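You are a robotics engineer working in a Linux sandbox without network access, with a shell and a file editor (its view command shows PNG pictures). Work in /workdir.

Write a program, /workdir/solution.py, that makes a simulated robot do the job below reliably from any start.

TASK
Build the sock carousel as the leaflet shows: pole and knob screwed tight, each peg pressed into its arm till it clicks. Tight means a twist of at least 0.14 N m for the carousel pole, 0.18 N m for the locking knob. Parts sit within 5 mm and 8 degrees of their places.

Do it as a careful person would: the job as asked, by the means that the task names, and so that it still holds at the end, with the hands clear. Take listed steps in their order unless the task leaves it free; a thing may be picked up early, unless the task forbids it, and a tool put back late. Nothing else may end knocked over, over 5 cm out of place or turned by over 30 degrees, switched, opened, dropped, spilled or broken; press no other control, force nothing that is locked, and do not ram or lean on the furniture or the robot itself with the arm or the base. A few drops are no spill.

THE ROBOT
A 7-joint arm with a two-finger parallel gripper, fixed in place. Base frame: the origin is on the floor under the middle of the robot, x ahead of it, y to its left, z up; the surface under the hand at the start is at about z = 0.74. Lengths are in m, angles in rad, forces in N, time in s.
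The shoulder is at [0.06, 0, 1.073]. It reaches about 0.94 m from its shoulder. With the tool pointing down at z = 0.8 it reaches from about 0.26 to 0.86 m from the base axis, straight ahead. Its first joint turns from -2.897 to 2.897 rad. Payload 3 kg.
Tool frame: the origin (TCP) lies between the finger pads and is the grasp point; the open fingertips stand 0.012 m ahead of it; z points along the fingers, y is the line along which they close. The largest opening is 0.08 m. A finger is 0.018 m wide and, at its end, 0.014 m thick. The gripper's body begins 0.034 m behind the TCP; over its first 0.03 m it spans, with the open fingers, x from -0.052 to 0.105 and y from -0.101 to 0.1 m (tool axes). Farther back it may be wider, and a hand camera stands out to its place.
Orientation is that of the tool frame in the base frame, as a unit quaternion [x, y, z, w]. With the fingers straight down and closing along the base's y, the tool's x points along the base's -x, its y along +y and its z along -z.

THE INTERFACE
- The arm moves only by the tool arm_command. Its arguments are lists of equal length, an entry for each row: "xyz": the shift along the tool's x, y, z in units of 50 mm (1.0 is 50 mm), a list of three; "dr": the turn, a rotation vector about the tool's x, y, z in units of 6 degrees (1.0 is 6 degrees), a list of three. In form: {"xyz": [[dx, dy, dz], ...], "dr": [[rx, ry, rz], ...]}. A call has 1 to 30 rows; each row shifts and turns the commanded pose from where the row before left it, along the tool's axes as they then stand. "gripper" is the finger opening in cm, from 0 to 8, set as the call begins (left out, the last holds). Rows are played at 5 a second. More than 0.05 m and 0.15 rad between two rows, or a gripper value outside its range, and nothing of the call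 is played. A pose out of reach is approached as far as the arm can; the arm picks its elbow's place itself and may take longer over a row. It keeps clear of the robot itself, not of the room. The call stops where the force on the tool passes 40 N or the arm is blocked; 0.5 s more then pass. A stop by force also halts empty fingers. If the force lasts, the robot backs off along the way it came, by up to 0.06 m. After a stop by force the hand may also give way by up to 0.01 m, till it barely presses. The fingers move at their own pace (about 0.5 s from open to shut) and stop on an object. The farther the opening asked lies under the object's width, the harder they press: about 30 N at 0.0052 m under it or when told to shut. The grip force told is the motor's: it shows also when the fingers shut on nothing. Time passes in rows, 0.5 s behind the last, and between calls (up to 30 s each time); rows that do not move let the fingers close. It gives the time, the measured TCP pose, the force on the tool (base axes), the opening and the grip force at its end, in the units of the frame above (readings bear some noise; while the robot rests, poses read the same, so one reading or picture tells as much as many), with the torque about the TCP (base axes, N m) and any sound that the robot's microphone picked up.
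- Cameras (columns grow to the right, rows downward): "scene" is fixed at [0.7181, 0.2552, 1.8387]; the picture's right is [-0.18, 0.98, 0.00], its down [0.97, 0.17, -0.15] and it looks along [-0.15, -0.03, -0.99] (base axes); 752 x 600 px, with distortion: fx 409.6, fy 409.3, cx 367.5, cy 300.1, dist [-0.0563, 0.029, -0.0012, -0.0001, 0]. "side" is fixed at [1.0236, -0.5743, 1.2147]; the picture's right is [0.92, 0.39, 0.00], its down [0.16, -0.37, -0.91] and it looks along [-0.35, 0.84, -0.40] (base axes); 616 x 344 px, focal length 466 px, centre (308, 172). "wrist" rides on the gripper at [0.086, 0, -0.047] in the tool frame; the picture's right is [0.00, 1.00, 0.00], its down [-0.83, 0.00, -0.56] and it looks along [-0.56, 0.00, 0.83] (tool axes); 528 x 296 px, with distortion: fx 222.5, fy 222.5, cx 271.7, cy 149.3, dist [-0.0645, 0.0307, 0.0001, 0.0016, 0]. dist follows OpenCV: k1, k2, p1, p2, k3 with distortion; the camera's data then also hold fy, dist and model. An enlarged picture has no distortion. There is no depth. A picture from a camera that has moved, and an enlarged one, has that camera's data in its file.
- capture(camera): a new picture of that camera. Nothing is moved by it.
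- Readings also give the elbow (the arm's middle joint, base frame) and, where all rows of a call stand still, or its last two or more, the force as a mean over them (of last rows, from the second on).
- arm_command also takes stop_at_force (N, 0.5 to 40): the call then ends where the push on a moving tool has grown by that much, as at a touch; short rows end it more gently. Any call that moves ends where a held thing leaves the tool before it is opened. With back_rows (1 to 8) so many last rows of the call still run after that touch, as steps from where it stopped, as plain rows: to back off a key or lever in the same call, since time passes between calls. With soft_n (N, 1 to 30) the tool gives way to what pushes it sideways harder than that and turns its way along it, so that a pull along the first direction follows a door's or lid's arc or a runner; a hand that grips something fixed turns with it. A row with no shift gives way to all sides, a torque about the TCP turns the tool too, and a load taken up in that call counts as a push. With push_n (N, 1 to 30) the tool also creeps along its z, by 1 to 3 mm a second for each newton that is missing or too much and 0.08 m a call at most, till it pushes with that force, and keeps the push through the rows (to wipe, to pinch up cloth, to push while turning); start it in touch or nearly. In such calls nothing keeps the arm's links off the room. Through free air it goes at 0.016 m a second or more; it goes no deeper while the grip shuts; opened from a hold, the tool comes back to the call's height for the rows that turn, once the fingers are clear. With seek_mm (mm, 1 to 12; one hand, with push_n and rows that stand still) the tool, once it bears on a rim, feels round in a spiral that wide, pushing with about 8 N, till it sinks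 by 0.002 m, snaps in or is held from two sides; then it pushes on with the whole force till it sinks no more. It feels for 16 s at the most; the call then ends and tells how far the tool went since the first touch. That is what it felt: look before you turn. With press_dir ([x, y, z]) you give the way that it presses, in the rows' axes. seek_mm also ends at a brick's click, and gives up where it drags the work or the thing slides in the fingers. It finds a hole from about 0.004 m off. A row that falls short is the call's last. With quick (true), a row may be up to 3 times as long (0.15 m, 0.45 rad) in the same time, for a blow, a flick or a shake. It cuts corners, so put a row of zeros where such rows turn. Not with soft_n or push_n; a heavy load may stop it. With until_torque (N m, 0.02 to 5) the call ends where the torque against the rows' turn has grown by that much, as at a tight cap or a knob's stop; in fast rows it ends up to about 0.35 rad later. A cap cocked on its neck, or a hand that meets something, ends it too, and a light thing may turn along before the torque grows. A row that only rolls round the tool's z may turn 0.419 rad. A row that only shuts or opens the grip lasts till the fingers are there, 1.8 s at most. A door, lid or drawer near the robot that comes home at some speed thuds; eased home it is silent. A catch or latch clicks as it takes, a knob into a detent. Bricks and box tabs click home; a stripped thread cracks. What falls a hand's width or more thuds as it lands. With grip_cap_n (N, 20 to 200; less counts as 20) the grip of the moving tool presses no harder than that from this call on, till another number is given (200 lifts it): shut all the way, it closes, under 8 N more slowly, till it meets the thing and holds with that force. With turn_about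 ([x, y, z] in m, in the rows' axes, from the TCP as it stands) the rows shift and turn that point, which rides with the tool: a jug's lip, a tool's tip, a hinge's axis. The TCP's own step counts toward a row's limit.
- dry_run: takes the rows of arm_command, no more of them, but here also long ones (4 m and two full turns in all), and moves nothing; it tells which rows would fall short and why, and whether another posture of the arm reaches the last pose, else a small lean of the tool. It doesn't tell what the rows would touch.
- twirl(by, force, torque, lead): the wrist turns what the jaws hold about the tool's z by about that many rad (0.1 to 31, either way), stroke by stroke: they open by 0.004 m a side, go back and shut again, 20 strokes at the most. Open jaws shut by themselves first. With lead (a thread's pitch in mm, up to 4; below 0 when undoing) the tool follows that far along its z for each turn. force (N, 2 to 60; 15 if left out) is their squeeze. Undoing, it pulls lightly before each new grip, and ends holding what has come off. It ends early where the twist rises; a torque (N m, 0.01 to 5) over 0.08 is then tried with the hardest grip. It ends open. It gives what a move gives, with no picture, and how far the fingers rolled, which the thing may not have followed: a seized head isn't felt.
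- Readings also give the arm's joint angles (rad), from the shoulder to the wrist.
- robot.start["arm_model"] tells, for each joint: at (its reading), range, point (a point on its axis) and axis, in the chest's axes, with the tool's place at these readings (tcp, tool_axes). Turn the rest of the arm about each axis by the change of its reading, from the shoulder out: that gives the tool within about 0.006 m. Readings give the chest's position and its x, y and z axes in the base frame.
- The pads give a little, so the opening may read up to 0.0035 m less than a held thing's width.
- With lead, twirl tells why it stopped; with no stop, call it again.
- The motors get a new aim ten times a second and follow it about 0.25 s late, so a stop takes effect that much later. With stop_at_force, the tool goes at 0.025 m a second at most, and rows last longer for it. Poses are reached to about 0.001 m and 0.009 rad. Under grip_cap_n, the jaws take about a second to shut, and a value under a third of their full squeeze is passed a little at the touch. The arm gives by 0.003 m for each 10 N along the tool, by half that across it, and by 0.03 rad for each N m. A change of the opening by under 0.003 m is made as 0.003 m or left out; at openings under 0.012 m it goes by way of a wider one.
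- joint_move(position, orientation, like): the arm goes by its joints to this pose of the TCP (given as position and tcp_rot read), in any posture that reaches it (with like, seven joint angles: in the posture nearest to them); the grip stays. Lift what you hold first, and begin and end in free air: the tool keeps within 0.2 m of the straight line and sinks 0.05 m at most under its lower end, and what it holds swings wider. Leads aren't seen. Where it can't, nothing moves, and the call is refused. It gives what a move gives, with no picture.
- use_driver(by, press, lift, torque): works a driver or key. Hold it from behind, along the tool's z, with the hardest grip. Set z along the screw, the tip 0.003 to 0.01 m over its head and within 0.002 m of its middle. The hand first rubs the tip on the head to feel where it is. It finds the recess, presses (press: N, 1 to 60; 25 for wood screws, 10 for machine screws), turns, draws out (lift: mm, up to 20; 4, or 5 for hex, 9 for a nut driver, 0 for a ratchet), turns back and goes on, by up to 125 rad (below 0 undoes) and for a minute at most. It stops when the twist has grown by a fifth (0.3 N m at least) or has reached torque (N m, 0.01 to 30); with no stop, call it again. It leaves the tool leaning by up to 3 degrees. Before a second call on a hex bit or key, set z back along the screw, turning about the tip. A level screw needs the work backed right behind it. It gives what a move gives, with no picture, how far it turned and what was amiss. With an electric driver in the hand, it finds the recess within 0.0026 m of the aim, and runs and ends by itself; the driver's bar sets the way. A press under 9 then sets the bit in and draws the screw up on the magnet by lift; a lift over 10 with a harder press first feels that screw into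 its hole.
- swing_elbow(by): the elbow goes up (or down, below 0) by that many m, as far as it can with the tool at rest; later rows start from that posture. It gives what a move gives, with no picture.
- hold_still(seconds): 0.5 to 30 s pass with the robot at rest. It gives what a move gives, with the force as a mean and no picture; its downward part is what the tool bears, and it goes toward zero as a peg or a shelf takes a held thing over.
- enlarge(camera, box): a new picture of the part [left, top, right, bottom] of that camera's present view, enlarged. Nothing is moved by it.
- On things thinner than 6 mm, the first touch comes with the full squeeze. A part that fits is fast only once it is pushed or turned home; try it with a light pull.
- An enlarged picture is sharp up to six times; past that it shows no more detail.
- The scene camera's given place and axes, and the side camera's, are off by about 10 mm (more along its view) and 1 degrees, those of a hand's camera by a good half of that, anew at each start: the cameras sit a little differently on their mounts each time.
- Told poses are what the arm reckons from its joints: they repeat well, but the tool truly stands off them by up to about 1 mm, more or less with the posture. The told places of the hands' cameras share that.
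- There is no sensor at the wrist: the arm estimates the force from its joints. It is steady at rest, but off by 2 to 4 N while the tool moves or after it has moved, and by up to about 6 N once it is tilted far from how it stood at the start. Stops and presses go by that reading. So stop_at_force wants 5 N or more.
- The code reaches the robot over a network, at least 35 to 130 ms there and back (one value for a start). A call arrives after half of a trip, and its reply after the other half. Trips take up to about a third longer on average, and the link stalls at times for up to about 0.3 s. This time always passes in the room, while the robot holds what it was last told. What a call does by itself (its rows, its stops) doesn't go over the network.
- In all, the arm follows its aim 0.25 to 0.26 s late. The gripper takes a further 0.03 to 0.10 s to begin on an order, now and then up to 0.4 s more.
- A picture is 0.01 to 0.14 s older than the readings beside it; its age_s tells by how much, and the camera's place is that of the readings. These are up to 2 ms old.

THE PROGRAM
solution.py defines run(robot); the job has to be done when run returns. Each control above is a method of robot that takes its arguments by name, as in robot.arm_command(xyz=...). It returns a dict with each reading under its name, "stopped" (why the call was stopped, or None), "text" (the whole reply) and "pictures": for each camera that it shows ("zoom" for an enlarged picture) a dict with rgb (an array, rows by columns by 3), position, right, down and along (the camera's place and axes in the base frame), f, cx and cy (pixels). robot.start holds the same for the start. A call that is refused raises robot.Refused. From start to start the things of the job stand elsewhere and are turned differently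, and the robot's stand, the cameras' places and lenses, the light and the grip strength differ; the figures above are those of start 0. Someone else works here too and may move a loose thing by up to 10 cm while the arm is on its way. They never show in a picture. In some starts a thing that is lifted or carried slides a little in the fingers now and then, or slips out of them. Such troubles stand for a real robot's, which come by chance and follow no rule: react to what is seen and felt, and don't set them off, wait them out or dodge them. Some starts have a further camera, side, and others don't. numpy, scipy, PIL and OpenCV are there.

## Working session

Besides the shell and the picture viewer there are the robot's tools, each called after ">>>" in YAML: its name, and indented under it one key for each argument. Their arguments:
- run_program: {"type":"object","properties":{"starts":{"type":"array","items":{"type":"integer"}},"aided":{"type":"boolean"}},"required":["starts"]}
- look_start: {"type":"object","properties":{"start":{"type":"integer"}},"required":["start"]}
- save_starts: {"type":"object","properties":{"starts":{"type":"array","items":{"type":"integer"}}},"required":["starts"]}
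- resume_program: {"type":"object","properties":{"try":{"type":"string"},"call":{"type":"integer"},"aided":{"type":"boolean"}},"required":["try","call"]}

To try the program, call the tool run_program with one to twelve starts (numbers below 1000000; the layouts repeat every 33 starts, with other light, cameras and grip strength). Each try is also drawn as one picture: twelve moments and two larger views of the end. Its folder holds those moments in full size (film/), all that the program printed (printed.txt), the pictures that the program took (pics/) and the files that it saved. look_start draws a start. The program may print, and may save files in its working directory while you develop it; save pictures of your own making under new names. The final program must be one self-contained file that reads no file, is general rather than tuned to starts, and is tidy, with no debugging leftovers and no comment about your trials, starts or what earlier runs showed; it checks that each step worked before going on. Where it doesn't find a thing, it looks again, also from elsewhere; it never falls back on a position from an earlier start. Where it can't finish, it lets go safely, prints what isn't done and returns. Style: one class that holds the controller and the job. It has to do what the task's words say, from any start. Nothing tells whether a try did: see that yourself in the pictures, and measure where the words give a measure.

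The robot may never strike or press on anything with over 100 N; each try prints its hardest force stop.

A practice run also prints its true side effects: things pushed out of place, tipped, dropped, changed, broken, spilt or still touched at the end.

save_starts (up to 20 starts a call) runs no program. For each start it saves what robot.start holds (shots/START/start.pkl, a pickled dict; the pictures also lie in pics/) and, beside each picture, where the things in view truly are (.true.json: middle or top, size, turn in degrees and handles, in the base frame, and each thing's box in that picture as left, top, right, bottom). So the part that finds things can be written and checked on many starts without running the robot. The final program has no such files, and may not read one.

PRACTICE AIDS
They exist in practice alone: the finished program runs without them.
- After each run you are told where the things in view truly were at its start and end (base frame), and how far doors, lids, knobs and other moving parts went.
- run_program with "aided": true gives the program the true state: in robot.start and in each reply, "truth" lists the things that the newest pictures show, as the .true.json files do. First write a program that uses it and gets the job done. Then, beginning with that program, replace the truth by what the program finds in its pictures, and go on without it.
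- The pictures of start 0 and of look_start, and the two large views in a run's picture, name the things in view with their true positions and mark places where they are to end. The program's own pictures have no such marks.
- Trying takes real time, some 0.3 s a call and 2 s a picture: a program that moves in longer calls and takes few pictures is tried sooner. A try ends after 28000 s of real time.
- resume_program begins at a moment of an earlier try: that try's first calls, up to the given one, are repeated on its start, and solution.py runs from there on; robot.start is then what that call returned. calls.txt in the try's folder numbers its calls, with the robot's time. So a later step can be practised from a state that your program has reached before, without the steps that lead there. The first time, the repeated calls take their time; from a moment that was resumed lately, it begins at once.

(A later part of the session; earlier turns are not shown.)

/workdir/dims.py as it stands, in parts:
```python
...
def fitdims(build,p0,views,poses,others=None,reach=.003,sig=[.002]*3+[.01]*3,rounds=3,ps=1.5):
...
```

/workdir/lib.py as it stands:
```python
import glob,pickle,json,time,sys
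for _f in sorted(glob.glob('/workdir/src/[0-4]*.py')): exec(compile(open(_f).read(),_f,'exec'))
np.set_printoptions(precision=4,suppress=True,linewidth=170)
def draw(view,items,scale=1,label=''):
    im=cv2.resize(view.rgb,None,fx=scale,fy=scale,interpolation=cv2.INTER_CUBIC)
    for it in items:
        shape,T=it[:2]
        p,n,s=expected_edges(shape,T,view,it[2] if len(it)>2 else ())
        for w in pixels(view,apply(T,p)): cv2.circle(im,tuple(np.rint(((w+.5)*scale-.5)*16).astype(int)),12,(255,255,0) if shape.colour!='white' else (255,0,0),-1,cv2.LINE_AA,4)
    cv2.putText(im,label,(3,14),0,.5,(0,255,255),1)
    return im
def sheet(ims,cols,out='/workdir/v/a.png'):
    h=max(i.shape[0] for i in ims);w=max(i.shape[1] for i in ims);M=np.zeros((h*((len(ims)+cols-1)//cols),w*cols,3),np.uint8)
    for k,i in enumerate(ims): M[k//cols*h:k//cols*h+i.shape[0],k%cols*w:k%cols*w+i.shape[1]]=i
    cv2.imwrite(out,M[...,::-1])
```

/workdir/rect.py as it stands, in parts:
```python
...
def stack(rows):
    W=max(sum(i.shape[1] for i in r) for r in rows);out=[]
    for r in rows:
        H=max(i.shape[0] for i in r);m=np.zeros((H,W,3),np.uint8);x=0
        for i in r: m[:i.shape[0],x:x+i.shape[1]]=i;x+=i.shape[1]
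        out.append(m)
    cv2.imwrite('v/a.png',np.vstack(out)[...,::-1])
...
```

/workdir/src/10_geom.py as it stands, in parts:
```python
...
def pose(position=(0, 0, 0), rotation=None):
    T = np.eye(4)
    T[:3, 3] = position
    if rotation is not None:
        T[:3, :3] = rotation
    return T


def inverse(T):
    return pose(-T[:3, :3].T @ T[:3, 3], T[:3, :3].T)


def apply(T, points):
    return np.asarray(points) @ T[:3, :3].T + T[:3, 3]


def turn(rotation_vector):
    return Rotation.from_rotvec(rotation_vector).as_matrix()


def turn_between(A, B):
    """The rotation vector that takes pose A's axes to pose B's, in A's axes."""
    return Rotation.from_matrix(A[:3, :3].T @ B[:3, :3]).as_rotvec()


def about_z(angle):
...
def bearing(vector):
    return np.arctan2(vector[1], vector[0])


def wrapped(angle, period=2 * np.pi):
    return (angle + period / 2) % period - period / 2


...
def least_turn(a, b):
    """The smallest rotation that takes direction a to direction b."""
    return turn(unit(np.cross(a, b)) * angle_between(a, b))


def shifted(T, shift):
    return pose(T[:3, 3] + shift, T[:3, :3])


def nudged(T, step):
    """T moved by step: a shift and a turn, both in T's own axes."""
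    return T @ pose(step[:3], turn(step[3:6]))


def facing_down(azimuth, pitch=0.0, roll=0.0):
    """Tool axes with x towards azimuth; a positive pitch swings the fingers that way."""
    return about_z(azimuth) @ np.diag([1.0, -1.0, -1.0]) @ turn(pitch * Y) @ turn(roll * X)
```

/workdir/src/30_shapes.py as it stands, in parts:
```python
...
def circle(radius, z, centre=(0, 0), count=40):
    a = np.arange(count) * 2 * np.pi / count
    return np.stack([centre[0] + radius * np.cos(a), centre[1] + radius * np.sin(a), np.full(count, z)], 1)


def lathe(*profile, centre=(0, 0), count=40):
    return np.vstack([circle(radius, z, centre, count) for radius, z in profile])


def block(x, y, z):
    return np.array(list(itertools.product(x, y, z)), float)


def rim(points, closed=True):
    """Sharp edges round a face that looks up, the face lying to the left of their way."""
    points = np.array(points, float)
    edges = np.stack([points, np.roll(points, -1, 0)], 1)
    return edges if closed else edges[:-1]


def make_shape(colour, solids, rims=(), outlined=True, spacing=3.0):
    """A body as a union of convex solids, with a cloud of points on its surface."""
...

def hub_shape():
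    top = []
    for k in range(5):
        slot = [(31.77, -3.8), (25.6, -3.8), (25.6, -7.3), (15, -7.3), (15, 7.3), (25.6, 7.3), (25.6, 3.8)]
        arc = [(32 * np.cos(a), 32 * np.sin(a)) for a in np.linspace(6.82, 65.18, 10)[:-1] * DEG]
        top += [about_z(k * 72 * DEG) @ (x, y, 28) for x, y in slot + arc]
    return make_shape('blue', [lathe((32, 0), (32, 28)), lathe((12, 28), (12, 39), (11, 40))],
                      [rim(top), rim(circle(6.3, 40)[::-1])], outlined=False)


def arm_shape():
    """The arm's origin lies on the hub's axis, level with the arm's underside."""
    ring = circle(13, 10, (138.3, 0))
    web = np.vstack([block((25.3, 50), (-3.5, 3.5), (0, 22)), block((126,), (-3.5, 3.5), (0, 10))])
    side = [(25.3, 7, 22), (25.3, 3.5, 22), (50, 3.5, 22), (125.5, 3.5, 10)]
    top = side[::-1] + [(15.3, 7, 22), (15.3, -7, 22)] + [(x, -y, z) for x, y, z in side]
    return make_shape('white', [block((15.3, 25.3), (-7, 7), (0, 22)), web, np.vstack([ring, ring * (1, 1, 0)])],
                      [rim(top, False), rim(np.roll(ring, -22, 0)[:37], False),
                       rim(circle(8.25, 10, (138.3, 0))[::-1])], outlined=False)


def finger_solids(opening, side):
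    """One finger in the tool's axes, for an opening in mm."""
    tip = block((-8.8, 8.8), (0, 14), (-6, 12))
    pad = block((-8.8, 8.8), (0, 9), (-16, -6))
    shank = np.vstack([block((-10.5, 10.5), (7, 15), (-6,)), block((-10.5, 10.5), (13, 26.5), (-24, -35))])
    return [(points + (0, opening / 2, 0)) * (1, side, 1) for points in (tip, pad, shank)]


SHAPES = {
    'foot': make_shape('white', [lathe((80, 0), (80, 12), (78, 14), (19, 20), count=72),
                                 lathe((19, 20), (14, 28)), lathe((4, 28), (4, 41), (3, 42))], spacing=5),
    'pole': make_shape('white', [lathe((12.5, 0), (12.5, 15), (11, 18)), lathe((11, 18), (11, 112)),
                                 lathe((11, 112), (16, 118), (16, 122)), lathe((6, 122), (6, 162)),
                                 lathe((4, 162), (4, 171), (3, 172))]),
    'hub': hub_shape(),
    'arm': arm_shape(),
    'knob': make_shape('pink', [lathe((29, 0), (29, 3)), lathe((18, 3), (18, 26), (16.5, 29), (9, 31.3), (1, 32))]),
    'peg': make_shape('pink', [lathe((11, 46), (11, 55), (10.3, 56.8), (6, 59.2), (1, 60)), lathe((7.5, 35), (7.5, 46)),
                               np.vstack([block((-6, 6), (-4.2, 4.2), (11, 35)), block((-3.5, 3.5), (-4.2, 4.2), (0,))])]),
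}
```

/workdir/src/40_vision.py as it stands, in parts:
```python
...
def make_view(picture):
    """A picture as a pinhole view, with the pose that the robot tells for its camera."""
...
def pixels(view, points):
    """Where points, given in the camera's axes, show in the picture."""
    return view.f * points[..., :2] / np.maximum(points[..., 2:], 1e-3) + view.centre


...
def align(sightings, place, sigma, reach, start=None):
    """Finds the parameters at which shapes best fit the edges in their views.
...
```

View /workdir/v/a.png

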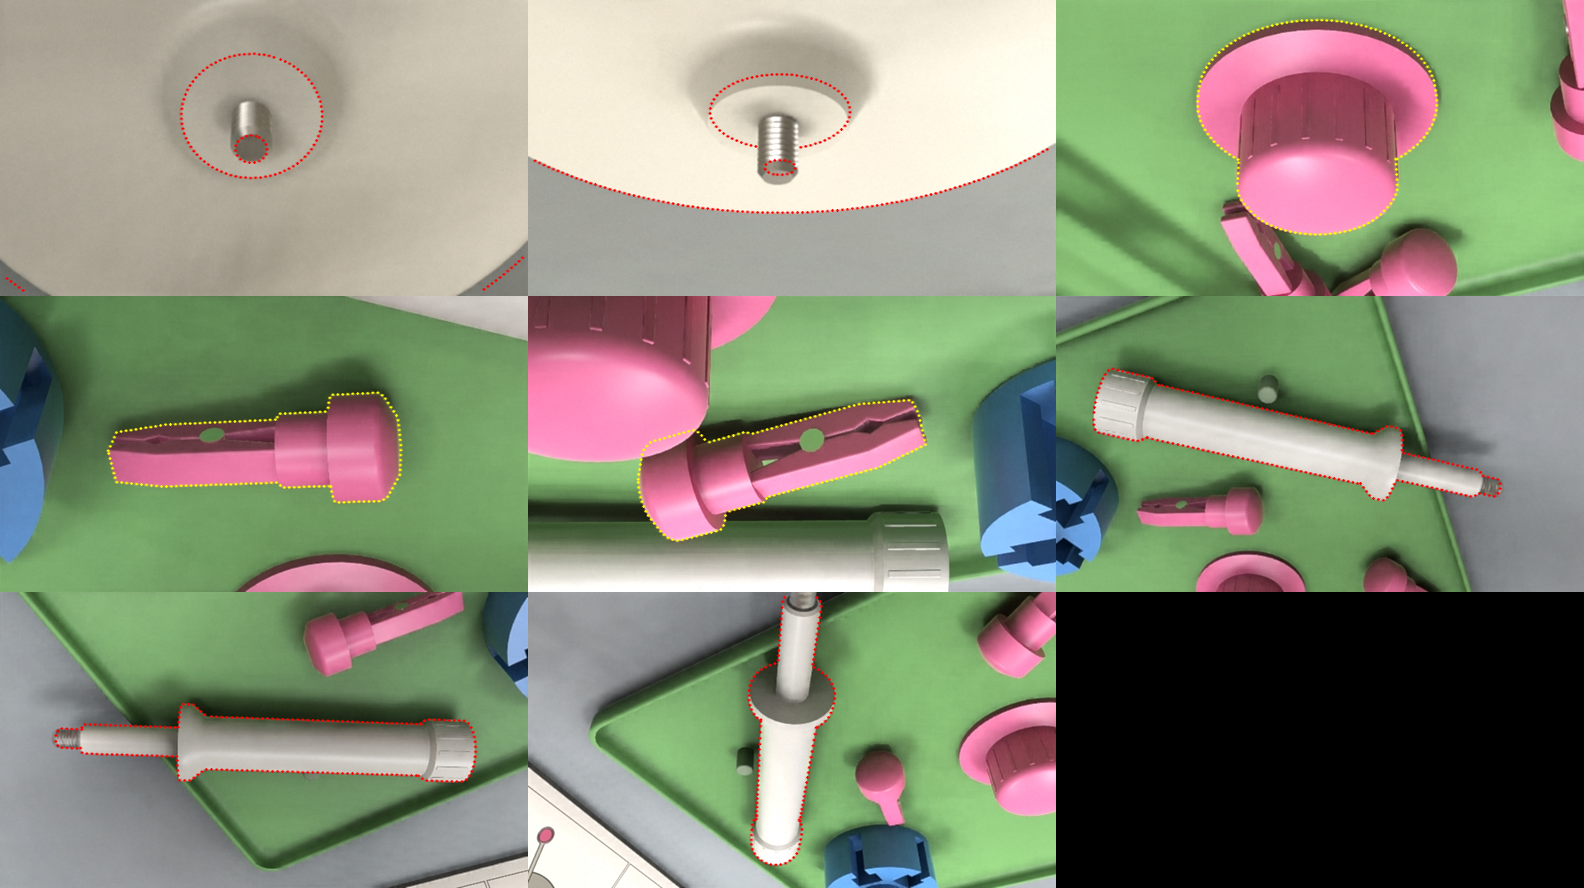

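```bash
cd /workdir; cat > t.py <<'EOF'
from dims import *
A=pickle.load(open('runs/003_start0/log.pkl','rb'));B=pickle.load(open('runs/004_start3/log.pkl','rb'))
fa=nudged(np.eye(4),[0.0029,0.0048,0.0049,-0.0058,0.0032,0.0026]);fb=nudged(np.eye(4),pickle.load(open('v/fix3.pkl','rb')))
def foot(z1,r1,z2,z3,rt):
    return make_shape('white',[lathe((80,0),(80,z1),count=90),lathe((19,20),(r1,z2)),lathe((4,z2),(4,z3-1),(rt,z3))],[rim(circle(r1,z2)),rim(circle(rt,z3))],spacing=30)
V=[make_view(A[i]['pic']) for i in range(4,11)];T=pose([.6095,.243,.74])
sh,P=fitdims(foot,dict(z1=12,r1=14,z2=31,z3=44,rt=3),V,[inverse(v.told@fa)@T for v in V],sig=[.0007]*3+[.002]*3,ps=3,rounds=5)
ims=[draw(V[i],[(sh,P[i])]) for i in (2,5)]
def tray(a,b,hr,L,w,zu,y,t,px,py,ph,pr):
    sol=[block((-a,a),(-b,b),(0,hr)),block((-L,L),(y-w,y+w),(zu,54)),block((-L,-L+t),(y-w,y+w),(4,zu)),block((L-t,L),(y-w,y+w),(4,zu)),lathe((pr,4),(pr,ph),centre=(px,py))]
    r=lambda x0,x1,y0,y1,z:rim([(x0,y0,z),(x1,y0,z),(x1,y1,z),(x0,y1,z)])
    return make_shape('white',sol,[r(-L,L,y-w,y+w,54),rim(circle(pr,ph,(px,py)))]+[rim(circle(8,54,(k*50,y))[::-1]) for k in range(-2,3)],spacing=30)
V=[make_view(B[i]['pic']) for i in (1,3,6,8,10,12,22,23,24,25,26,27,28,29)];T=pose([.636,.155,.74],about_z(-50*DEG))
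sh,P=fitdims(tray,dict(a=125,b=150,hr=12,L=117,w=11.5,zu=48,y=-105,t=3,px=70,py=105,ph=14,pr=4),V,[inverse(v.told@fb)@T for v in V],sig=[.0007]*3+[.002]*3,ps=3,rounds=5,reach=.001)
ims+=[draw(V[i],[(sh,P[i])]) for i in (0,2,5,6,10,11,12)]
sheet(ims,3)
for s in range(20):
    for f in glob.glob(f'shots/{s}/pics/*.true.json'):
        for t in json.load(open(f))['things']:
            if t['name'] not in('weighted carousel foot','slotted hub','carousel arm','carousel pole','locking knob','swivel peg','green arm tray','green peg tray'): print(s,t)
EOF
python3 t.py; python3 -c "
import pickle
for e in pickle.load(open('runs/003_start0/log.pkl','rb'))+pickle.load(open('runs/004_start3/log.pkl','rb')):
    for t in e['truth']:
        if t['name'] not in('weighted carousel foot','slotted hub','carousel arm','carousel pole','locking knob','swivel peg','green arm tray'): print(t)
" | sort | uniq
```

```text
[1.   0.87 0.79 0.75 0.75 0.87 0.85]
{'z1': '9.98+-0.31', 'r1': '14.15+-0.03', 'z2': '30.07+-0.36', 'z3': '42.16+-0.36', 'rt': '3.05+-0.04'}
[0.82 0.75 0.64 0.71 0.57 0.85 0.62 0.57 0.68 0.8  0.76 0.69 0.63 0.7 ]
{'a': '124.58+-0.15', 'b': '150.03+-0.20', 'hr': '11.09+-0.27', 'L': '117.18+-0.13', 'w': '11.78+-0.04', 'zu': '47.51+-0.36', 'y': '-104.79+-0.17', 't': '3.59+-0.25', 'px': '70.07+-0.93', 'py': '105.22+-1.33', 'ph': '14.16+-1.20', 'pr': '4.14+-0.82'}
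{'name': 'green peg tray', 'centre': [0.636, 0.155, 0.767], 'size': [0.25, 0.3, 0.054], 'yaw': -50.0, 'tilt': 0, 'foot_top_z': [0.74, 0.794]}
{'name': 'green peg tray', 'centre': [0.86, 0.059, 0.767], 'size': [0.25, 0.3, 0.054], 'yaw': -36.0, 'tilt': 0, 'foot_top_z': [0.74, 0.794]}
{'name': 'leaflet', 'centre': [0.843, 0.408, 0.873], 'size': [0.42, 0.193, 0.265], 'yaw': -59.0, 'tilt': 0, 'foot_top_z': [0.74, 1.005]}
{'name': 'leaflet', 'centre': [0.97, 0.379, 0.873], 'size': [0.42, 0.193, 0.265], 'yaw': -26.0, 'tilt': 0, 'foot_top_z': [0.74, 1.005]}
{'name': 'leaflet', 'centre': [0.992, 0.378, 0.873], 'size': [0.42, 0.193, 0.265], 'yaw': -27.0, 'tilt': 0, 'foot_top_z': [0.74, 1.005]}
{'name': 'small teal t-shirt', 'centre': [0.777, 0.688, 0.777], 'corners': [[0.696, 0.621, 0.742], [0.855, 0.635, 0.747], [0.857, 0.762, 0.742], [0.692, 0.754, 0.748]], 'top_z': 0.865, 'own_corners': [[0.817, 0.745, 0.742], [0.784, 0.702, 0.741], [0.684, 0.721, 0.741], [0.877, 0.689, 0.745]], 'lies_open': 0.2, 'neck': [0.717, 0.618, 0.741]}
```

View /workdir/v/a.png

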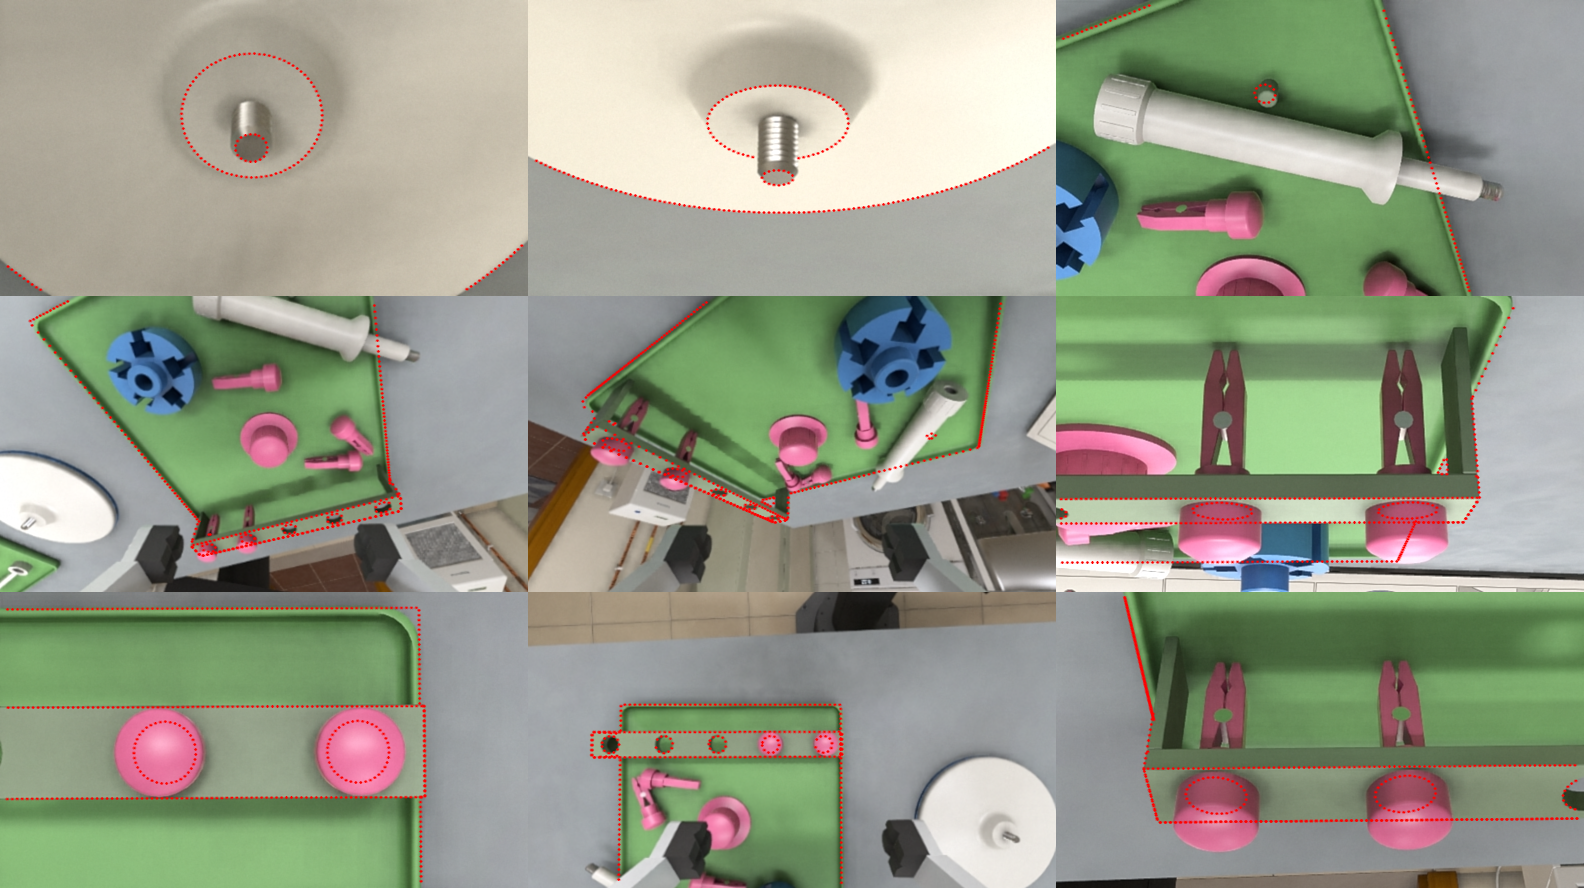

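```bash
cd /workdir; cat > src/20_kin.py <<'EOF'

# ---------------------------------------------------------------- the arm's kinematics

SHOULDER = np.array([0.06, 0.0, 1.073])
LINKS = [(0, 0, 0), (0, 0, -90), (0, 0.316, 90), (0.0825, 0, 90), (-0.0825, 0.384, -90), (0, 0, 90), (0.088, 0.207, 90)]
TWISTS = [turn(twist * DEG * X) for _, _, twist in LINKS]
JOINT_LOW = np.array([-2.862, -1.728, -2.862, 0.105, -2.862, -0.576, -3.648])
JOINT_HIGH = np.array([2.862, 1.728, 2.862, 3.037, 2.862, 3.124, 2.077])


def link_frames(joints):
    """Origin and axes of each link, the last being the tool's, for one or many postures."""
    angles = np.asarray(joints) * (1, 1, 1, -1, 1, -1, 1) + (0, 0, 0, 0, 0, np.pi, np.pi)
    p, R, frames = SHOULDER, np.eye(3), []
    for k, (a, d, _) in enumerate(LINKS):
        p = p + R[..., 0] * a
        R = R @ TWISTS[k] @ about_z(angles[..., k])
        p = p + R[..., 2] * d
        frames.append((p, R))
    return frames


def postures(tools, count=48):
    """Elbow-up joint angles for each tool pose, over a sweep of the last joint; NaN where there are none."""
    R, p = tools[:, None, :3, :3], tools[:, None, :3, 3]
    q7 = np.linspace(JOINT_LOW[6], JOINT_HIGH[6], count)
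    R6 = R @ about_z(-q7 - np.pi) @ TWISTS[6].T
    back = np.einsum('...ji,...j->...i', R6, SHOULDER - (p - 0.207 * R[..., 2] - 0.088 * R6[..., 0]))
    upper, fore = np.hypot(0.316, 0.0825), np.hypot(0.384, 0.0825)
    solutions = []
    with np.errstate(invalid='ignore'):
        q4 = np.arccos(((back ** 2).sum(-1) - upper ** 2 - fore ** 2) / (2 * upper * fore))
        q4 = q4 + np.arctan2(0.0825, 0.316) + np.arctan2(0.0825, 0.384)
        R34 = TWISTS[3] @ about_z(-q4)
        in_forearm = np.array([-0.0825, 0, -0.316]) @ R34 - (-0.0825, 0.384, 0)
        swing = np.arcsin(in_forearm[..., 1] / np.hypot(back[..., 0], back[..., 1]))
        for bend in (swing, np.pi - swing):
            bend = bend - np.arctan2(back[..., 1], back[..., 0])
            R56 = TWISTS[5] @ about_z(bend)
            v = np.einsum('...ij,...j->...i', R56, back) * np.sign(in_forearm[..., :1])
            q5 = np.arctan2(-v[..., 1], v[..., 0])
            R3 = R6 @ np.swapaxes(R34 @ TWISTS[4] @ about_z(q5) @ R56, -1, -2)
            for s in (1, -1):
                solutions.append(np.stack([
                    np.arctan2(s * R3[..., 1, 2], s * R3[..., 0, 2]), s * np.arccos(np.clip(R3[..., 2, 2], -1, 1)),
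                    np.arctan2(s * R3[..., 2, 1], -s * R3[..., 2, 0]), q4, q5,
                    wrapped(np.pi - bend - 1.3) + 1.3, q7 + 0 * q4], -1))
    return np.concatenate(solutions, 1)


def strain(joints):
    """How awkward postures are: near a stop or full stretch, or with the elbow swung out. Infinite if unfit."""
    room = np.minimum(joints - JOINT_LOW, JOINT_HIGH - joints)
    swing = joints[..., 2] * np.minimum(1, 0.4 + np.abs(joints[..., 1]))
    cost = (swing ** 2 + 0.15 * joints[..., 4] ** 2 + 30 * (np.maximum(0.3 - room, 0) ** 2).sum(-1)
            + 12 * np.maximum(0.9 - joints[..., 3], 0) ** 2)
    fit = (room.min(-1) > 0.04) & (np.abs(joints[..., 2]) < 1.5) & (joints[..., 3] > 0.55)
    return np.where(fit, cost, np.inf)


def best_postures(tools, count=96):
    """The easiest posture for each tool pose, and its strain."""
    options = postures(np.asarray(tools).reshape(-1, 4, 4), count)
    cost = strain(options)
    pick = np.arange(len(cost)), cost.argmin(1)
    return options[pick], cost[pick]

EOF
python3 - <<'EOF'
import re
s=open('/workdir/src/30_shapes.py').read()
a=s.index('def hub_shape');
s=s[:a]+'''def hub_shape():
    top = []
    slot = [(31.78, -3.76), (25.1, -3.76), (25.1, -7.25), (14.6, -7.25), (14.6, 7.25), (25.1, 7.25), (25.1, 3.76)]
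    arc = [(32 * np.cos(a), 32 * np.sin(a)) for a in np.linspace(6.75, 65.25, 13)[:-1] * DEG]
    for k in range(5):
        top += [about_z(k * 72 * DEG) @ (x, y, 27) for x, y in slot + arc]
    return make_shape('blue', [lathe((32, 0), (32, 27)), lathe((12, 27), (12, 39), (11, 40))],
                      [rim(top), rim(circle(6.22, 40)[::-1]), rim(circle(11.05, 40))], outlined=False)


def arm_shape():
    """The arm's origin lies on the hub's axis, level with the arm's underside."""
    ring = circle(13.6, 10, (RING_RADIUS / MM, 0))
    web = np.vstack([block((24.7, 49.5), (-3.5, 3.5), (0, 22)), block((125,), (-3.5, 3.5), (0, 10))])
    side = [(24.7, 6.9, 22), (24.7, 3.5, 22), (49.5, 3.5, 22), (124, 3.5, 10.2)]
    top = side[::-1] + [(15, 6.9, 22), (15, -6.9, 22)] + [(x, -y, z) for x, y, z in side]
    return make_shape('white', [block((15, 24.7), (-6.9, 6.9), (0, 22)), web, np.vstack([ring, ring * (1, 1, 0)])],
                      [rim(top, False), rim(np.roll(ring, -22, 0)[:37], False),
                       rim(circle(8, 10, (RING_RADIUS / MM, 0))[::-1])], outlined=False)


def finger_solids(opening, side):
    """One finger in the tool's axes, for an opening in mm."""
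    tip = block((-8.8, 8.8), (0, 14), (-6, 12))
    pad = block((-8.8, 8.8), (0, 9), (-16, -6))
    shank = np.vstack([block((-10.5, 10.5), (7, 15), (-6,)), block((-10.5, 10.5), (13, 26.5), (-24, -35))])
    return [(points + (0, opening / 2, 0)) * (1, side, 1) for points in (tip, pad, shank)]


RING_RADIUS = 137.4 * MM
SHAPES = {
    'foot': make_shape('white', [lathe((80, 0), (80, 10), (78, 12), (20, 20), count=90), lathe((19, 20), (14.1, 30)),
                                 lathe((4, 30), (4, 41), (3, 42))], [rim(circle(14.1, 30)), rim(circle(3, 42))], spacing=5),
    'pole': make_shape('white', [lathe((13, 0), (13, 16), (11, 19)), lathe((11, 19), (11, 111)),
                                 lathe((11, 111), (16, 117), (16, 121.3)), lathe((6, 121.3), (6, 161.3)),
                                 lathe((4, 161.3), (4, 171), (3, 172))]),
    'hub': hub_shape(),
    'arm': arm_shape(),
    'knob': make_shape('pink', [lathe((29, 0), (29, 3)), lathe((18.3, 3), (18.3, 25.5), (16.6, 28), (9, 30.8), (1, 31.7))]),
    'peg': make_shape('pink', [lathe((11, 46.5), (11, 55.8), (10.3, 57), (6, 59.4), (1, 60)), lathe((7.6, 35.5), (7.6, 46.5)),
                               np.vstack([block((-5.8, 5.8), (-4, 4), (10.6, 35.5)), block((-3.6, 3.6), (-4, 4), (0,))])]),
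}

'''
open('/workdir/src/30_shapes.py','w').write(s)
EOF
cat > x/ctl.py <<'EOF'
import pickle,time
np.set_printoptions(precision=4,suppress=True,linewidth=170)
class C:
    def __init__(self,robot):
        self.robot=robot;self.note(robot.start);self.aim=self.tool.copy();self.log=[]
        self.fix=np.eye(4)
        self.mount=pose([.0863,-.0003,-.0466],np.array([[0,1,0],[-.8269,0,-.5623],[-.5623,0,.8269]]).T)
        self.wide=Record(f=222.5,centre=np.array([271.7,149.3]),size=np.array([528,296]))
    def note(self,r):
        self.last=r;self.tool=pose(r['position'],Rotation.from_quat(r['tcp_rot']).as_matrix());self.q=np.array(r['joint angles'])
        if r.get('stopped'): self.aim=self.tool.copy()
        return r
    def say(self,what):
        r=self.last;known=('time_s','position','tcp_rot','wrist_','opening','grasp_force','joint','elbow','chest')
        print(what,'t',r['time_s'],'p',np.array(r['position'])*1e3,'F',r['wrist_force'],'M',r['wrist_torque'],'o',r['opening'],r['grasp_force'],'|',[l for l in r['text'].split('\n') if not l.startswith(known)])
    def cmd(self,xyz=((0,0,0),),dr=None,**k):
        return self.note(self.robot.arm_command(xyz=[list(map(float,v)) for v in xyz],dr=[[0,0,0]]*len(xyz) if dr is None else [list(map(float,v)) for v in dr],**k))
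    def move(self,T,step=.04,ang=.12,**k):
        d=T[:3,3]-self.aim[:3,3];w=turn_between(self.aim,T);n=max(1,int(np.ceil(max(np.linalg.norm(d)/step,np.linalg.norm(w)/ang))))
        xyz=[(self.aim[:3,:3]@turn(w*i/n)).T@d/n/.05 for i in range(n)];dr=[w/n/(6*DEG)]*n;self.aim=T.copy()
        for i in range(0,n,30):
            if self.cmd(xyz[i:i+30],dr[i:i+30],**k)['stopped']: break
        return self.last
    def jump(self,T):
        q,c=best_postures(T,200);assert np.isfinite(c[0]),'no ik'
        self.aim=T.copy();return self.note(self.robot.joint_move(position=T[:3,3].tolist(),orientation=Rotation.from_matrix(T[:3,:3]).as_quat().tolist(),like=q[0].tolist()))
    def grip(self,mm,**k): return self.cmd(gripper=mm/10,**k)
    def zoom(self,P,half,name=''):
        d=apply(inverse(self.tool@self.mount@self.fix),P);v=self.wide;c=pixels(v,d);h=np.clip(v.f*half/d[2]*v.size/v.size[1],v.size/12,v.size/2);c=np.clip(c,h,v.size-h)
        r=self.robot.enlarge(camera='wrist',box=[int(a) for a in(*(c-h),*(c+h))]);pic=r['pictures']['zoom']
        self.log.append(dict(name=name,pic=pic,T=self.tool,opening=self.last['opening'],fix=self.fix,truth=r.get('truth')));self.truth=r.get('truth')
        return make_view(pic)
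    def side(self,P,half,name='',cam='side'):
        p=self.robot.start['pictures'][cam];v=make_view(p);d=apply(inverse(v.told),P);c=pixels(v,d);h=np.clip(v.f*half/d[2]*v.size/v.size[1],v.size/12,v.size/2);c=np.clip(c,h,v.size-h)
        r=self.robot.enlarge(camera=cam,box=[int(a) for a in(*(c-h),*(c+h))]);self.truth=r.get('truth')
        self.log.append(dict(name=name,pic=r['pictures']['zoom'],T=self.tool,truth=r.get('truth')))
    def tr(self,name): return [t for t in self.truth if name in t['name']]
    def look(self,P,az,dist=.2,pitch=0):
        R=facing_down(az,pitch);cam=pose((0,0,0),R)@self.mount;self.jump(pose(P-cam[:3,2]*dist-cam[:3,3],R))
    def fingers(self,view):
        o=self.last['opening']/MM;return [(make_shape('black',finger_solids(o,1)+finger_solids(o,-1),spacing=50),inverse(self.mount@self.fix))]
    def measure(self,kind,T,view,sigma,reach=.004,others=()):
        cam=inverse(view.told@self.fix);oth=self.fingers(view)+[(SHAPES[k],cam@t) for k,t in others]
        r=align([(SHAPES[kind],view,oth)],lambda x:[cam@nudged(T,x)],sigma,reach)
        print('  fit',kind,'match %.2f n %d'%(r.match,r.count),r.values*1e3,'+-',r.error*1e3)
        T=nudged(T,r.values);self.log[-1].setdefault('fits',[]).append((kind,cam@T));return T
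    def calibrate(self,foot):
        az=bearing(foot[:3,3]);V=[]
        for a in(180,300,60):
            self.jump(pose(foot[:3,3]+.17*Z,facing_down(az+a*DEG)));V.append(self.zoom(foot[:3,3]+.02*Z,.085,'cal'))
        S=[(SHAPES['foot'],v,()) for v in V];place=lambda x:[inverse(nudged(v.told,x[:6]))@shifted(foot,[x[6],x[7],0]) for v in V]
        r=align(S,place,[.005]*3+[.008]*3+[.01,.01],.015);r=align(S,place,[.005]*3+[.008]*3+[.01,.01],.002,r.values);print('cal',r)
        self.fix=nudged(np.eye(4),r.values[:6]);return shifted(foot,[*r.values[6:],0])
    def save(self): pickle.dump(self.log,open('log.pkl','wb'))
def run(robot):
    c=C(robot)
    try: job(c)
    finally: c.save()
EOF
cat > x/e3.py <<'EOF'
def job(c):
    foot=c.calibrate(pose([.45,.385,.74]));F=foot[:3,3];az=bearing(F)+np.pi
    pole=pose([.806,.201,.744]);a2=bearing(pole[:3,3])+np.pi
    c.grip(40);c.jump(pose(pole[:3,3]+.21*Z,facing_down(a2)))
    pole=c.measure('pole',pole,c.zoom(pole[:3,3]+.12*Z,.08,'pole'),[.003,.003,.0003,.002,.002,1e-4])
    c.move(pose(pole[:3,3]+.152*Z,facing_down(a2)),stop_at_force=10);c.say('down');c.grip(0);c.say('grip')
    held=inverse(c.tool)@pole
    c.move(shifted(c.aim,.08*Z));c.say('lift')
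    c.jump(pose(F+(.152+.07)*Z,facing_down(az)));c.say('over')
    v=c.zoom(F+.07*Z,.04,'hover');P=c.measure('pole',c.tool@held,v,[.001,.001,.001,.02,.02,1e-4]);held=inverse(c.tool)@P;print(held)
    foot=c.measure('foot',foot,v,[.002,.002,.0002,1e-4,1e-4,1e-4],others=[('pole',P)]);F=foot[:3,3];print(F)
    T=pose(F+.048*Z,c.tool[:3,:3]@held[:3,:3]);T[:3,:3]=least_turn(T[:3,2],Z)@T[:3,:3];c.move(T@inverse(held));c.say('pre')
    c.move(shifted(c.aim,-.025*Z),step=.002,stop_at_force=6);c.say('touch');print((c.tool@held)[:3,3]-F)
    c.side(F+.04*Z,.03,'touch');print(c.tr('pole'))
    c.cmd([(0,0,0)]*3,push_n=6,seek_mm=3);c.say('seek');print((c.tool@held)[:3,3]-F)
    c.grip(30);c.say('open');c.note(c.robot.hold_still(seconds=1));c.side(F+.1*Z,.11,'released');print(c.tr('pole'))
    for i in range(4):
        c.note(c.robot.twirl(by=12,force=15,torque=.2,lead=1.25));c.say('twirl');c.side(F+.04*Z,.03,'twirl');print(c.tr('pole'),c.tr('foot'))
EOF
cat > mk.sh <<'EOF'
#!/bin/bash
cd /workdir; cat src/[0-4]*.py x/ctl.py "$@" > solution.py
EOF
chmod +x mk.sh; ./mk.sh x/e3.py
```

```text
(no output)
```

>>> run_program:
  starts: [16]
  aided: true

```text
start 16: the program ran to its end; ended at 196 s after 29 calls; force stops 0; side effects: none; picture: runs/005_start16/film.png
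truly, at the start (base frame, m): weighted carousel foot middle [0.45, 0.385, 0.761], turned 40.0 degrees; slotted hub middle [0.736, 0.283, 0.764], turned 16.0 degrees; carousel arm middle [0.104, 0.447, 0.755], turned -45.0 degrees; carousel arm middle [0.143, 0.487, 0.755], turned -45.0 degrees; carousel arm middle [0.183, 0.526, 0.755], turned -45.0 degrees; carousel arm middle [0.223, 0.566, 0.755], turned -45.0 degrees; carousel arm middle [0.262, 0.605, 0.755], turned -45.0 degrees; carousel pole middle [0.806, 0.201, 0.83], turned -44.0 degrees; locking knob middle [0.705, 0.187, 0.76], turned -147.0 degrees; swivel peg middle [0.542, 0.17, 0.777], turned -44.0 degrees; swivel peg middle [0.578, 0.136, 0.777], turned -44.0 degrees; swivel peg middle [0.789, 0.119, 0.759], turned 48.0 degrees; swivel peg middle [0.789, 0.066, 0.749], turned -30.0 degrees; swivel peg middle [0.672, 0.079, 0.752], turned 81.0 degrees; green arm tray middle [0.183, 0.526, 0.746], turned -45.0 degrees
truly, at the end (base frame, m): weighted carousel foot middle [0.439, 0.391, 0.761], turned 21.0 degrees; slotted hub middle [0.736, 0.283, 0.764], turned 16.0 degrees; carousel arm middle [0.104, 0.447, 0.755], turned -45.0 degrees; carousel arm middle [0.143, 0.487, 0.755], turned -45.0 degrees; carousel arm middle [0.183, 0.526, 0.755], turned -45.0 degrees; carousel arm middle [0.223, 0.566, 0.755], turned -45.0 degrees; carousel arm middle [0.262, 0.605, 0.755], turned -45.0 degrees; carousel pole middle [0.439, 0.391, 0.856], turned -32.0 degrees; locking knob middle [0.705, 0.187, 0.76], turned -147.0 degrees; swivel peg middle [0.542, 0.17, 0.777], turned -44.0 degrees; swivel peg middle [0.578, 0.136, 0.777], turned -44.0 degrees; swivel peg middle [0.789, 0.119, 0.759], turned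 48.0 degrees; swivel peg middle [0.789, 0.066, 0.749], turned -30.0 degrees; swivel peg middle [0.672, 0.079, 0.752], turned 81.0 degrees; green arm tray middle [0.183, 0.526, 0.746], turned -45.0 degrees; green peg tray middle [0.686, 0.177, 0.767], turned -44.0 degrees
, 0.947]}]
seek t 45.5 p [449.  384.2 927.3] F [0.6, 1.8, 4.9] M [0.02, 0.14, -0.11] o 0.0117 31.4 | ['mean force: [-0.23, -0.74, 5.92]', 'the tool went since the first touch: [-0.0015, -0.0009, -0.0002]']
[-0.0019 -0.0018  0.0359]
open t 47.0 p [449.  384.2 927.2] F [-0.3, 0.3, 0.6] M [-0.11, 0.13, -0.09] o 0.0296 0.1 | ['mean force: [-0.25, 0.46, 0.7]']
[{'name': 'carousel pole', 'centre': [0.449, 0.385, 0.861], 'size': [0.032, 0.032, 0.172], 'yaw': -14.0, 'tilt': 0, 'foot_top_z': [0.775, 0.947]}]
twirl t 95.7 p [449.1 384.6 925. ] F [-0.3, -1.5, 1.3] M [0.01, -0.03, -0.2] o 0.0199 0.1 | ['mean force: [-0.28, -1.48, 1.29]', 'fingers rolled: 12.008', 'strokes: 6']
[{'name': 'carousel pole', 'centre': [0.449, 0.384, 0.858], 'size': [0.032, 0.032, 0.172], 'yaw': 18.0, 'tilt': 0, 'foot_top_z': [0.773, 0.944]}] [{'name': 'weighted carousel foot', 'centre': [0.449, 0.384, 0.761], 'size': [0.16, 0.16, 0.042], 'yaw': 40.0, 'tilt': 0, 'foot_top_z': [0.74, 0.782]}]
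twirl t 143.7 p [448.9 384.6 922. ] F [-0.6, -0.5, 2.5] M [-0.1, 0.03, -0.05] o 0.0199 0.0 | ['mean force: [-0.69, -0.47, 2.5]', 'fingers rolled: 12.008', 'strokes: 6']
[{'name': 'carousel pole', 'centre': [0.449, 0.384, 0.856], 'size': [0.032, 0.032, 0.172], 'yaw': 50.0, 'tilt': 0, 'foot_top_z': [0.77, 0.942]}] [{'name': 'weighted carousel foot', 'centre': [0.449, 0.384, 0.761], 'size': [0.16, 0.16, 0.042], 'yaw': 40.0, 'tilt': 0, 'foot_top_z': [0.74, 0.782]}]
twirl t 171.0 p [442.4 386.  921.3] F [-0.8, 0.8, 1.1] M [-0.18, 0.09, -0.04] o 0.0199 0.0 | ['mean force: [-0.72, 0.57, 0.99]', 'fingers rolled: 4.643', 'strokes: 4', 'stopped: the twist at the wrist rose to the torque asked for']
[{'name': 'carousel pole', 'centre': [0.442, 0.385, 0.856], 'size': [0.032, 0.032, 0.172], 'yaw': -17.0, 'tilt': 0, 'foot_top_z': [0.77, 0.942]}] [{'name': 'weighted carousel foot', 'centre': [0.442, 0.385, 0.761], 'size': [0.16, 0.16, 0.042], 'yaw': 31.0, 'tilt': 0, 'foot_top_z': [0.74, 0.782]}]
twirl t 195.8 p [439.4 387.  922.1] F [-1.8, -0.7, 1.5] M [0.02, -0.08, -0.04] o 0.0199 0.1 | ['mean force: [-1.75, -0.59, 1.42]', 'fingers rolled: 2.635', 'strokes: 4', 'stopped: the twist at the wrist rose to the torque asked for']
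[{'name': 'carousel pole', 'centre': [0.439, 0.391, 0.856], 'size': [0.032, 0.032, 0.172], 'yaw': -32.0, 'tilt': 0, 'foot_top_z': [0.77, 0.942]}] [{'name': 'weighted carousel foot', 'centre': [0.439, 0.391, 0.761], 'size': [0.16, 0.16, 0.042], 'yaw': 21.0, 'tilt': 0, 'foot_top_z': [0.74, 0.782]}]
```

```bash
cd /workdir; head -24 runs/005_start16/printed.txt | cut -c1-260; cat > show.py <<'EOF'
from lib import *
import re
L=pickle.load(open(sys.argv[1],'rb'));ims=[]
for i,e in enumerate(L):
    if re.search(sys.argv[2],f"{i} {e['name']}"):
        im=draw(make_view(e['pic']),[(SHAPES[k],T) for k,T in e.get('fits',[])],float(sys.argv[4]) if len(sys.argv)>4 else 1,f"{i} {e['name']}");ims.append(im)
sheet(ims,int(sys.argv[3]))
EOF
python3 show.py runs/005_start16/log.pkl '^[0345679] ' 3 0.9
```

```text
cal namespace(values=array([ 0.0033,  0.0052,  0.0073, -0.0071, -0.0036, -0.0025,  0.0005,  0.0003]), match=np.float64(0.9423459244532804), matches=array([0.9464, 0.9341, 0.9464]), count=503, error=array([0.0009, 0.0007, 0.0002, 0.0029, 0.0049, 0.0066, 0.0001,
  fit pole match 0.90 n 77 [-0.0716  0.1886  0.0289  0.1237  0.0595  0.    ] +- [0.4496 0.2818 0.2901 1.7602 1.9165 0.1   ]
down t 20.1 p [805.9 201.1 896.2] F [-1.7, 0.2, 1.0] M [-0.13, -0.07, 0.02] o 0.0402 0.1 | []
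grip t 21.1 p [805.8 201.1 896.2] F [-1.7, 0.2, 1.2] M [-0.12, -0.08, 0.01] o 0.0117 31.3 | ['mean force: [-1.74, 0.25, 1.13]']
lift t 22.1 p [805.4 201.3 976. ] F [-0.8, -0.6, -1.3] M [-0.15, 0.04, 0.06] o 0.0117 31.1 | []
over t 24.9 p [450.3 385.6 962.5] F [0.4, 0.3, 0.1] M [-0.08, 0.13, 0.01] o 0.0117 31.2 | []
  fit pole match 0.95 n 97 [  0.4476   0.1953   0.6642   3.7941 -10.1608   0.    ] +- [0.3012 0.1303 0.8077 2.9504 9.1702 0.1   ]
[[-0.9712 -0.2382  0.0107 -0.0006]
 [-0.2382  0.9712 -0.0014  0.0001]
 [-0.0101 -0.0039 -0.9999  0.1515]
 [ 0.      0.      0.      1.    ]]
  fit foot match 0.99 n 181 [-0.1578  0.1329 -0.0833  0.0013  0.0011 -0.    ] +- [0.1035 0.0942 0.1476 0.1    0.0999 0.1   ]
[0.4504 0.3855 0.7399]
pre t 25.9 p [450.9 385.7 939.8] F [-1.0, -0.4, 2.5] M [-0.13, 0.09, -0.06] o 0.0117 31.5 | []
touch t 28.1 p [450.6 385.1 927.4] F [-3.6, -3.1, 0.7] M [0.01, 0.08, 0.01] o 0.0117 31.4 | ["stopped in row 8: the force on the tool changed by as much as was asked; the commanded pose now lies on the row's line, as far along as the tool got"]
[-0.0002 -0.0011  0.036 ]
[{'name': 'carousel pole', 'centre': [0.451, 0.385, 0.861], 'size': [0.032, 0.032, 0.172], 'yaw': -16.0, 'tilt': 0, 'foot_top_z': [0.775, 0.947]}]
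seek t 45.5 p [449.  384.2 927.3] F [0.6, 1.8, 4.9] M [0.02, 0.14, -0.11] o 0.0117 31.4 | ['mean force: [-0.23, -0.74, 5.92]', 'the tool went since the first touch: [-0.0015, -0.0009, -0.0002]']
[-0.0019 -0.0018  0.0359]
open t 47.0 p [449.  384.2 927.2] F [-0.3, 0.3, 0.6] M [-0.11, 0.13, -0.09] o 0.0296 0.1 | ['mean force: [-0.25, 0.46, 0.7]']
[{'name': 'carousel pole', 'centre': [0.449, 0.385, 0.861], 'size': [0.032, 0.032, 0.172], 'yaw': -14.0, 'tilt': 0, 'foot_top_z': [0.775, 0.947]}]
twirl t 95.7 p [449.1 384.6 925. ] F [-0.3, -1.5, 1.3] M [0.01, -0.03, -0.2] o 0.0199 0.1 | ['mean force: [-0.28, -1.48, 1.29]', 'fingers rolled: 12.008', 'strokes: 6']
[{'name': 'carousel pole', 'centre': [0.449, 0.384, 0.858], 'size': [0.032, 0.032, 0.172], 'yaw': 18.0, 'tilt': 0, 'foot_top_z': [0.773, 0.944]}] [{'name': 'weighted carousel foot', 'centre': [0.449, 0.384, 0.761], 'size': [0.16, 0.16, 0.042], 'yaw': 40.0, 'ti
twirl t 143.7 p [448.9 384.6 922. ] F [-0.6, -0.5, 2.5] M [-0.1, 0.03, -0.05] o 0.0199 0.0 | ['mean force: [-0.69, -0.47, 2.5]', 'fingers rolled: 12.008', 'strokes: 6']
```

View /workdir/v/a.png

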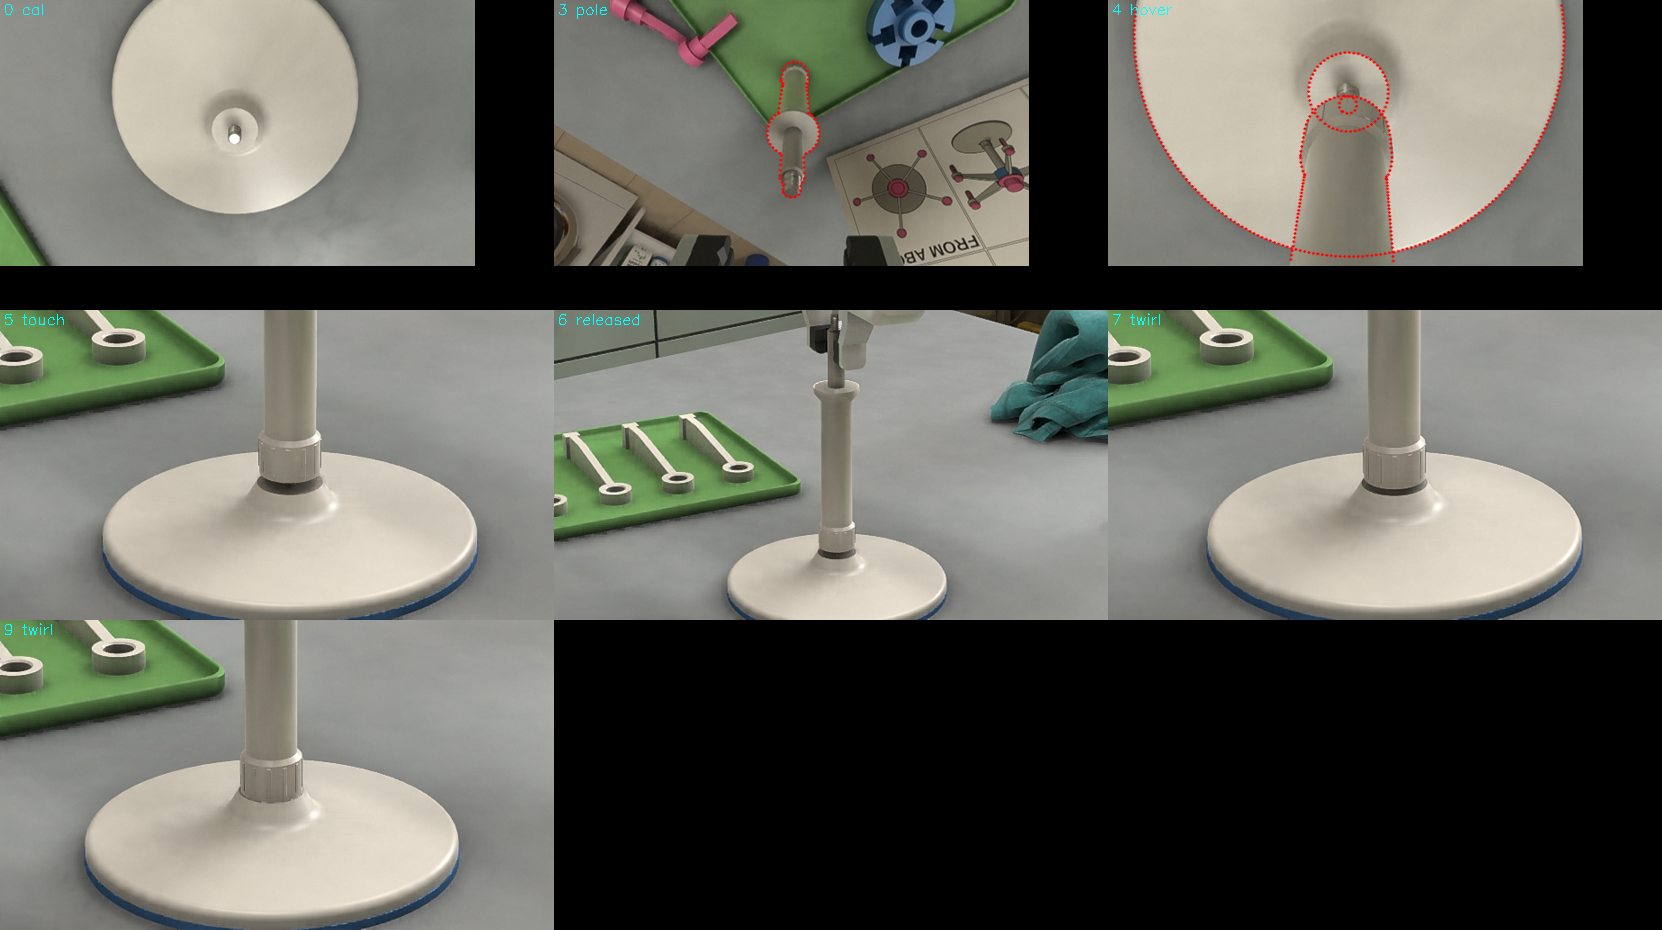

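```bash
cd /workdir; cat runs/005_start16/calls.txt | tr '\n' ';'; cat > x/e4.py <<'EOF'
def job(c):
    F=np.array([.449,.384,.74]);c.side(F+.1*Z,.11);print(c.q)
    def st(w):
        t=c.last['truth'];g=lambda n:[a for a in t if n in a['name']][0]
        print(w,'q7 %.1f'%(c.q[6]/DEG),'Mz',c.last['wrist_torque'][2],'F',c.last['wrist_force'],'pole',g('pole')['yaw'],'foot',g('foot')['yaw'],g('foot')['centre'],c.last['stopped'])
    c.grip(0);st('grip')
    for i in range(16): c.cmd([(0,0,0)],[(0,0,1)]);st('roll')
    c.move(shifted(c.aim,-.004*Z));st('press')
    for i in range(8): c.cmd([(0,0,0)],[(0,0,.7)]);st('roll');
    c.say('x')
    c.move(shifted(c.aim,.004*Z));st('unpress')
    for i in range(8): c.cmd([(0,0,0)],[(0,0,-.7)]);st('back')
    c.move(shifted(c.aim,.02*Z),step=.005);c.note(c.robot.hold_still(seconds=1));st('lift');c.say('lift')
EOF
./mk.sh x/e4.py
```

```text
1 2.3 s joint_move;2 2.4 s enlarge;3 6.1 s joint_move;4 6.2 s enlarge;5 12.2 s joint_move;6 12.3 s enlarge;7 13.5 s arm_command;8 17.0 s joint_move;9 17.1 s enlarge;10 20.1 s arm_command;11 21.1 s arm_command;12 22.1 s arm_command;13 24.9 s joint_move;14 25.0 s enlarge;15 25.9 s arm_command;16 28.1 s arm_command;17 28.3 s enlarge;18 45.5 s arm_command;19 47.0 s arm_command;20 48.6 s hold_still;21 48.7 s enlarge;22 95.7 s twirl;23 95.8 s enlarge;24 143.7 s twirl;25 143.8 s enlarge;26 171.0 s twirl;27 171.2 s enlarge;28 195.8 s twirl;29 195.9 s enlarge;
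```

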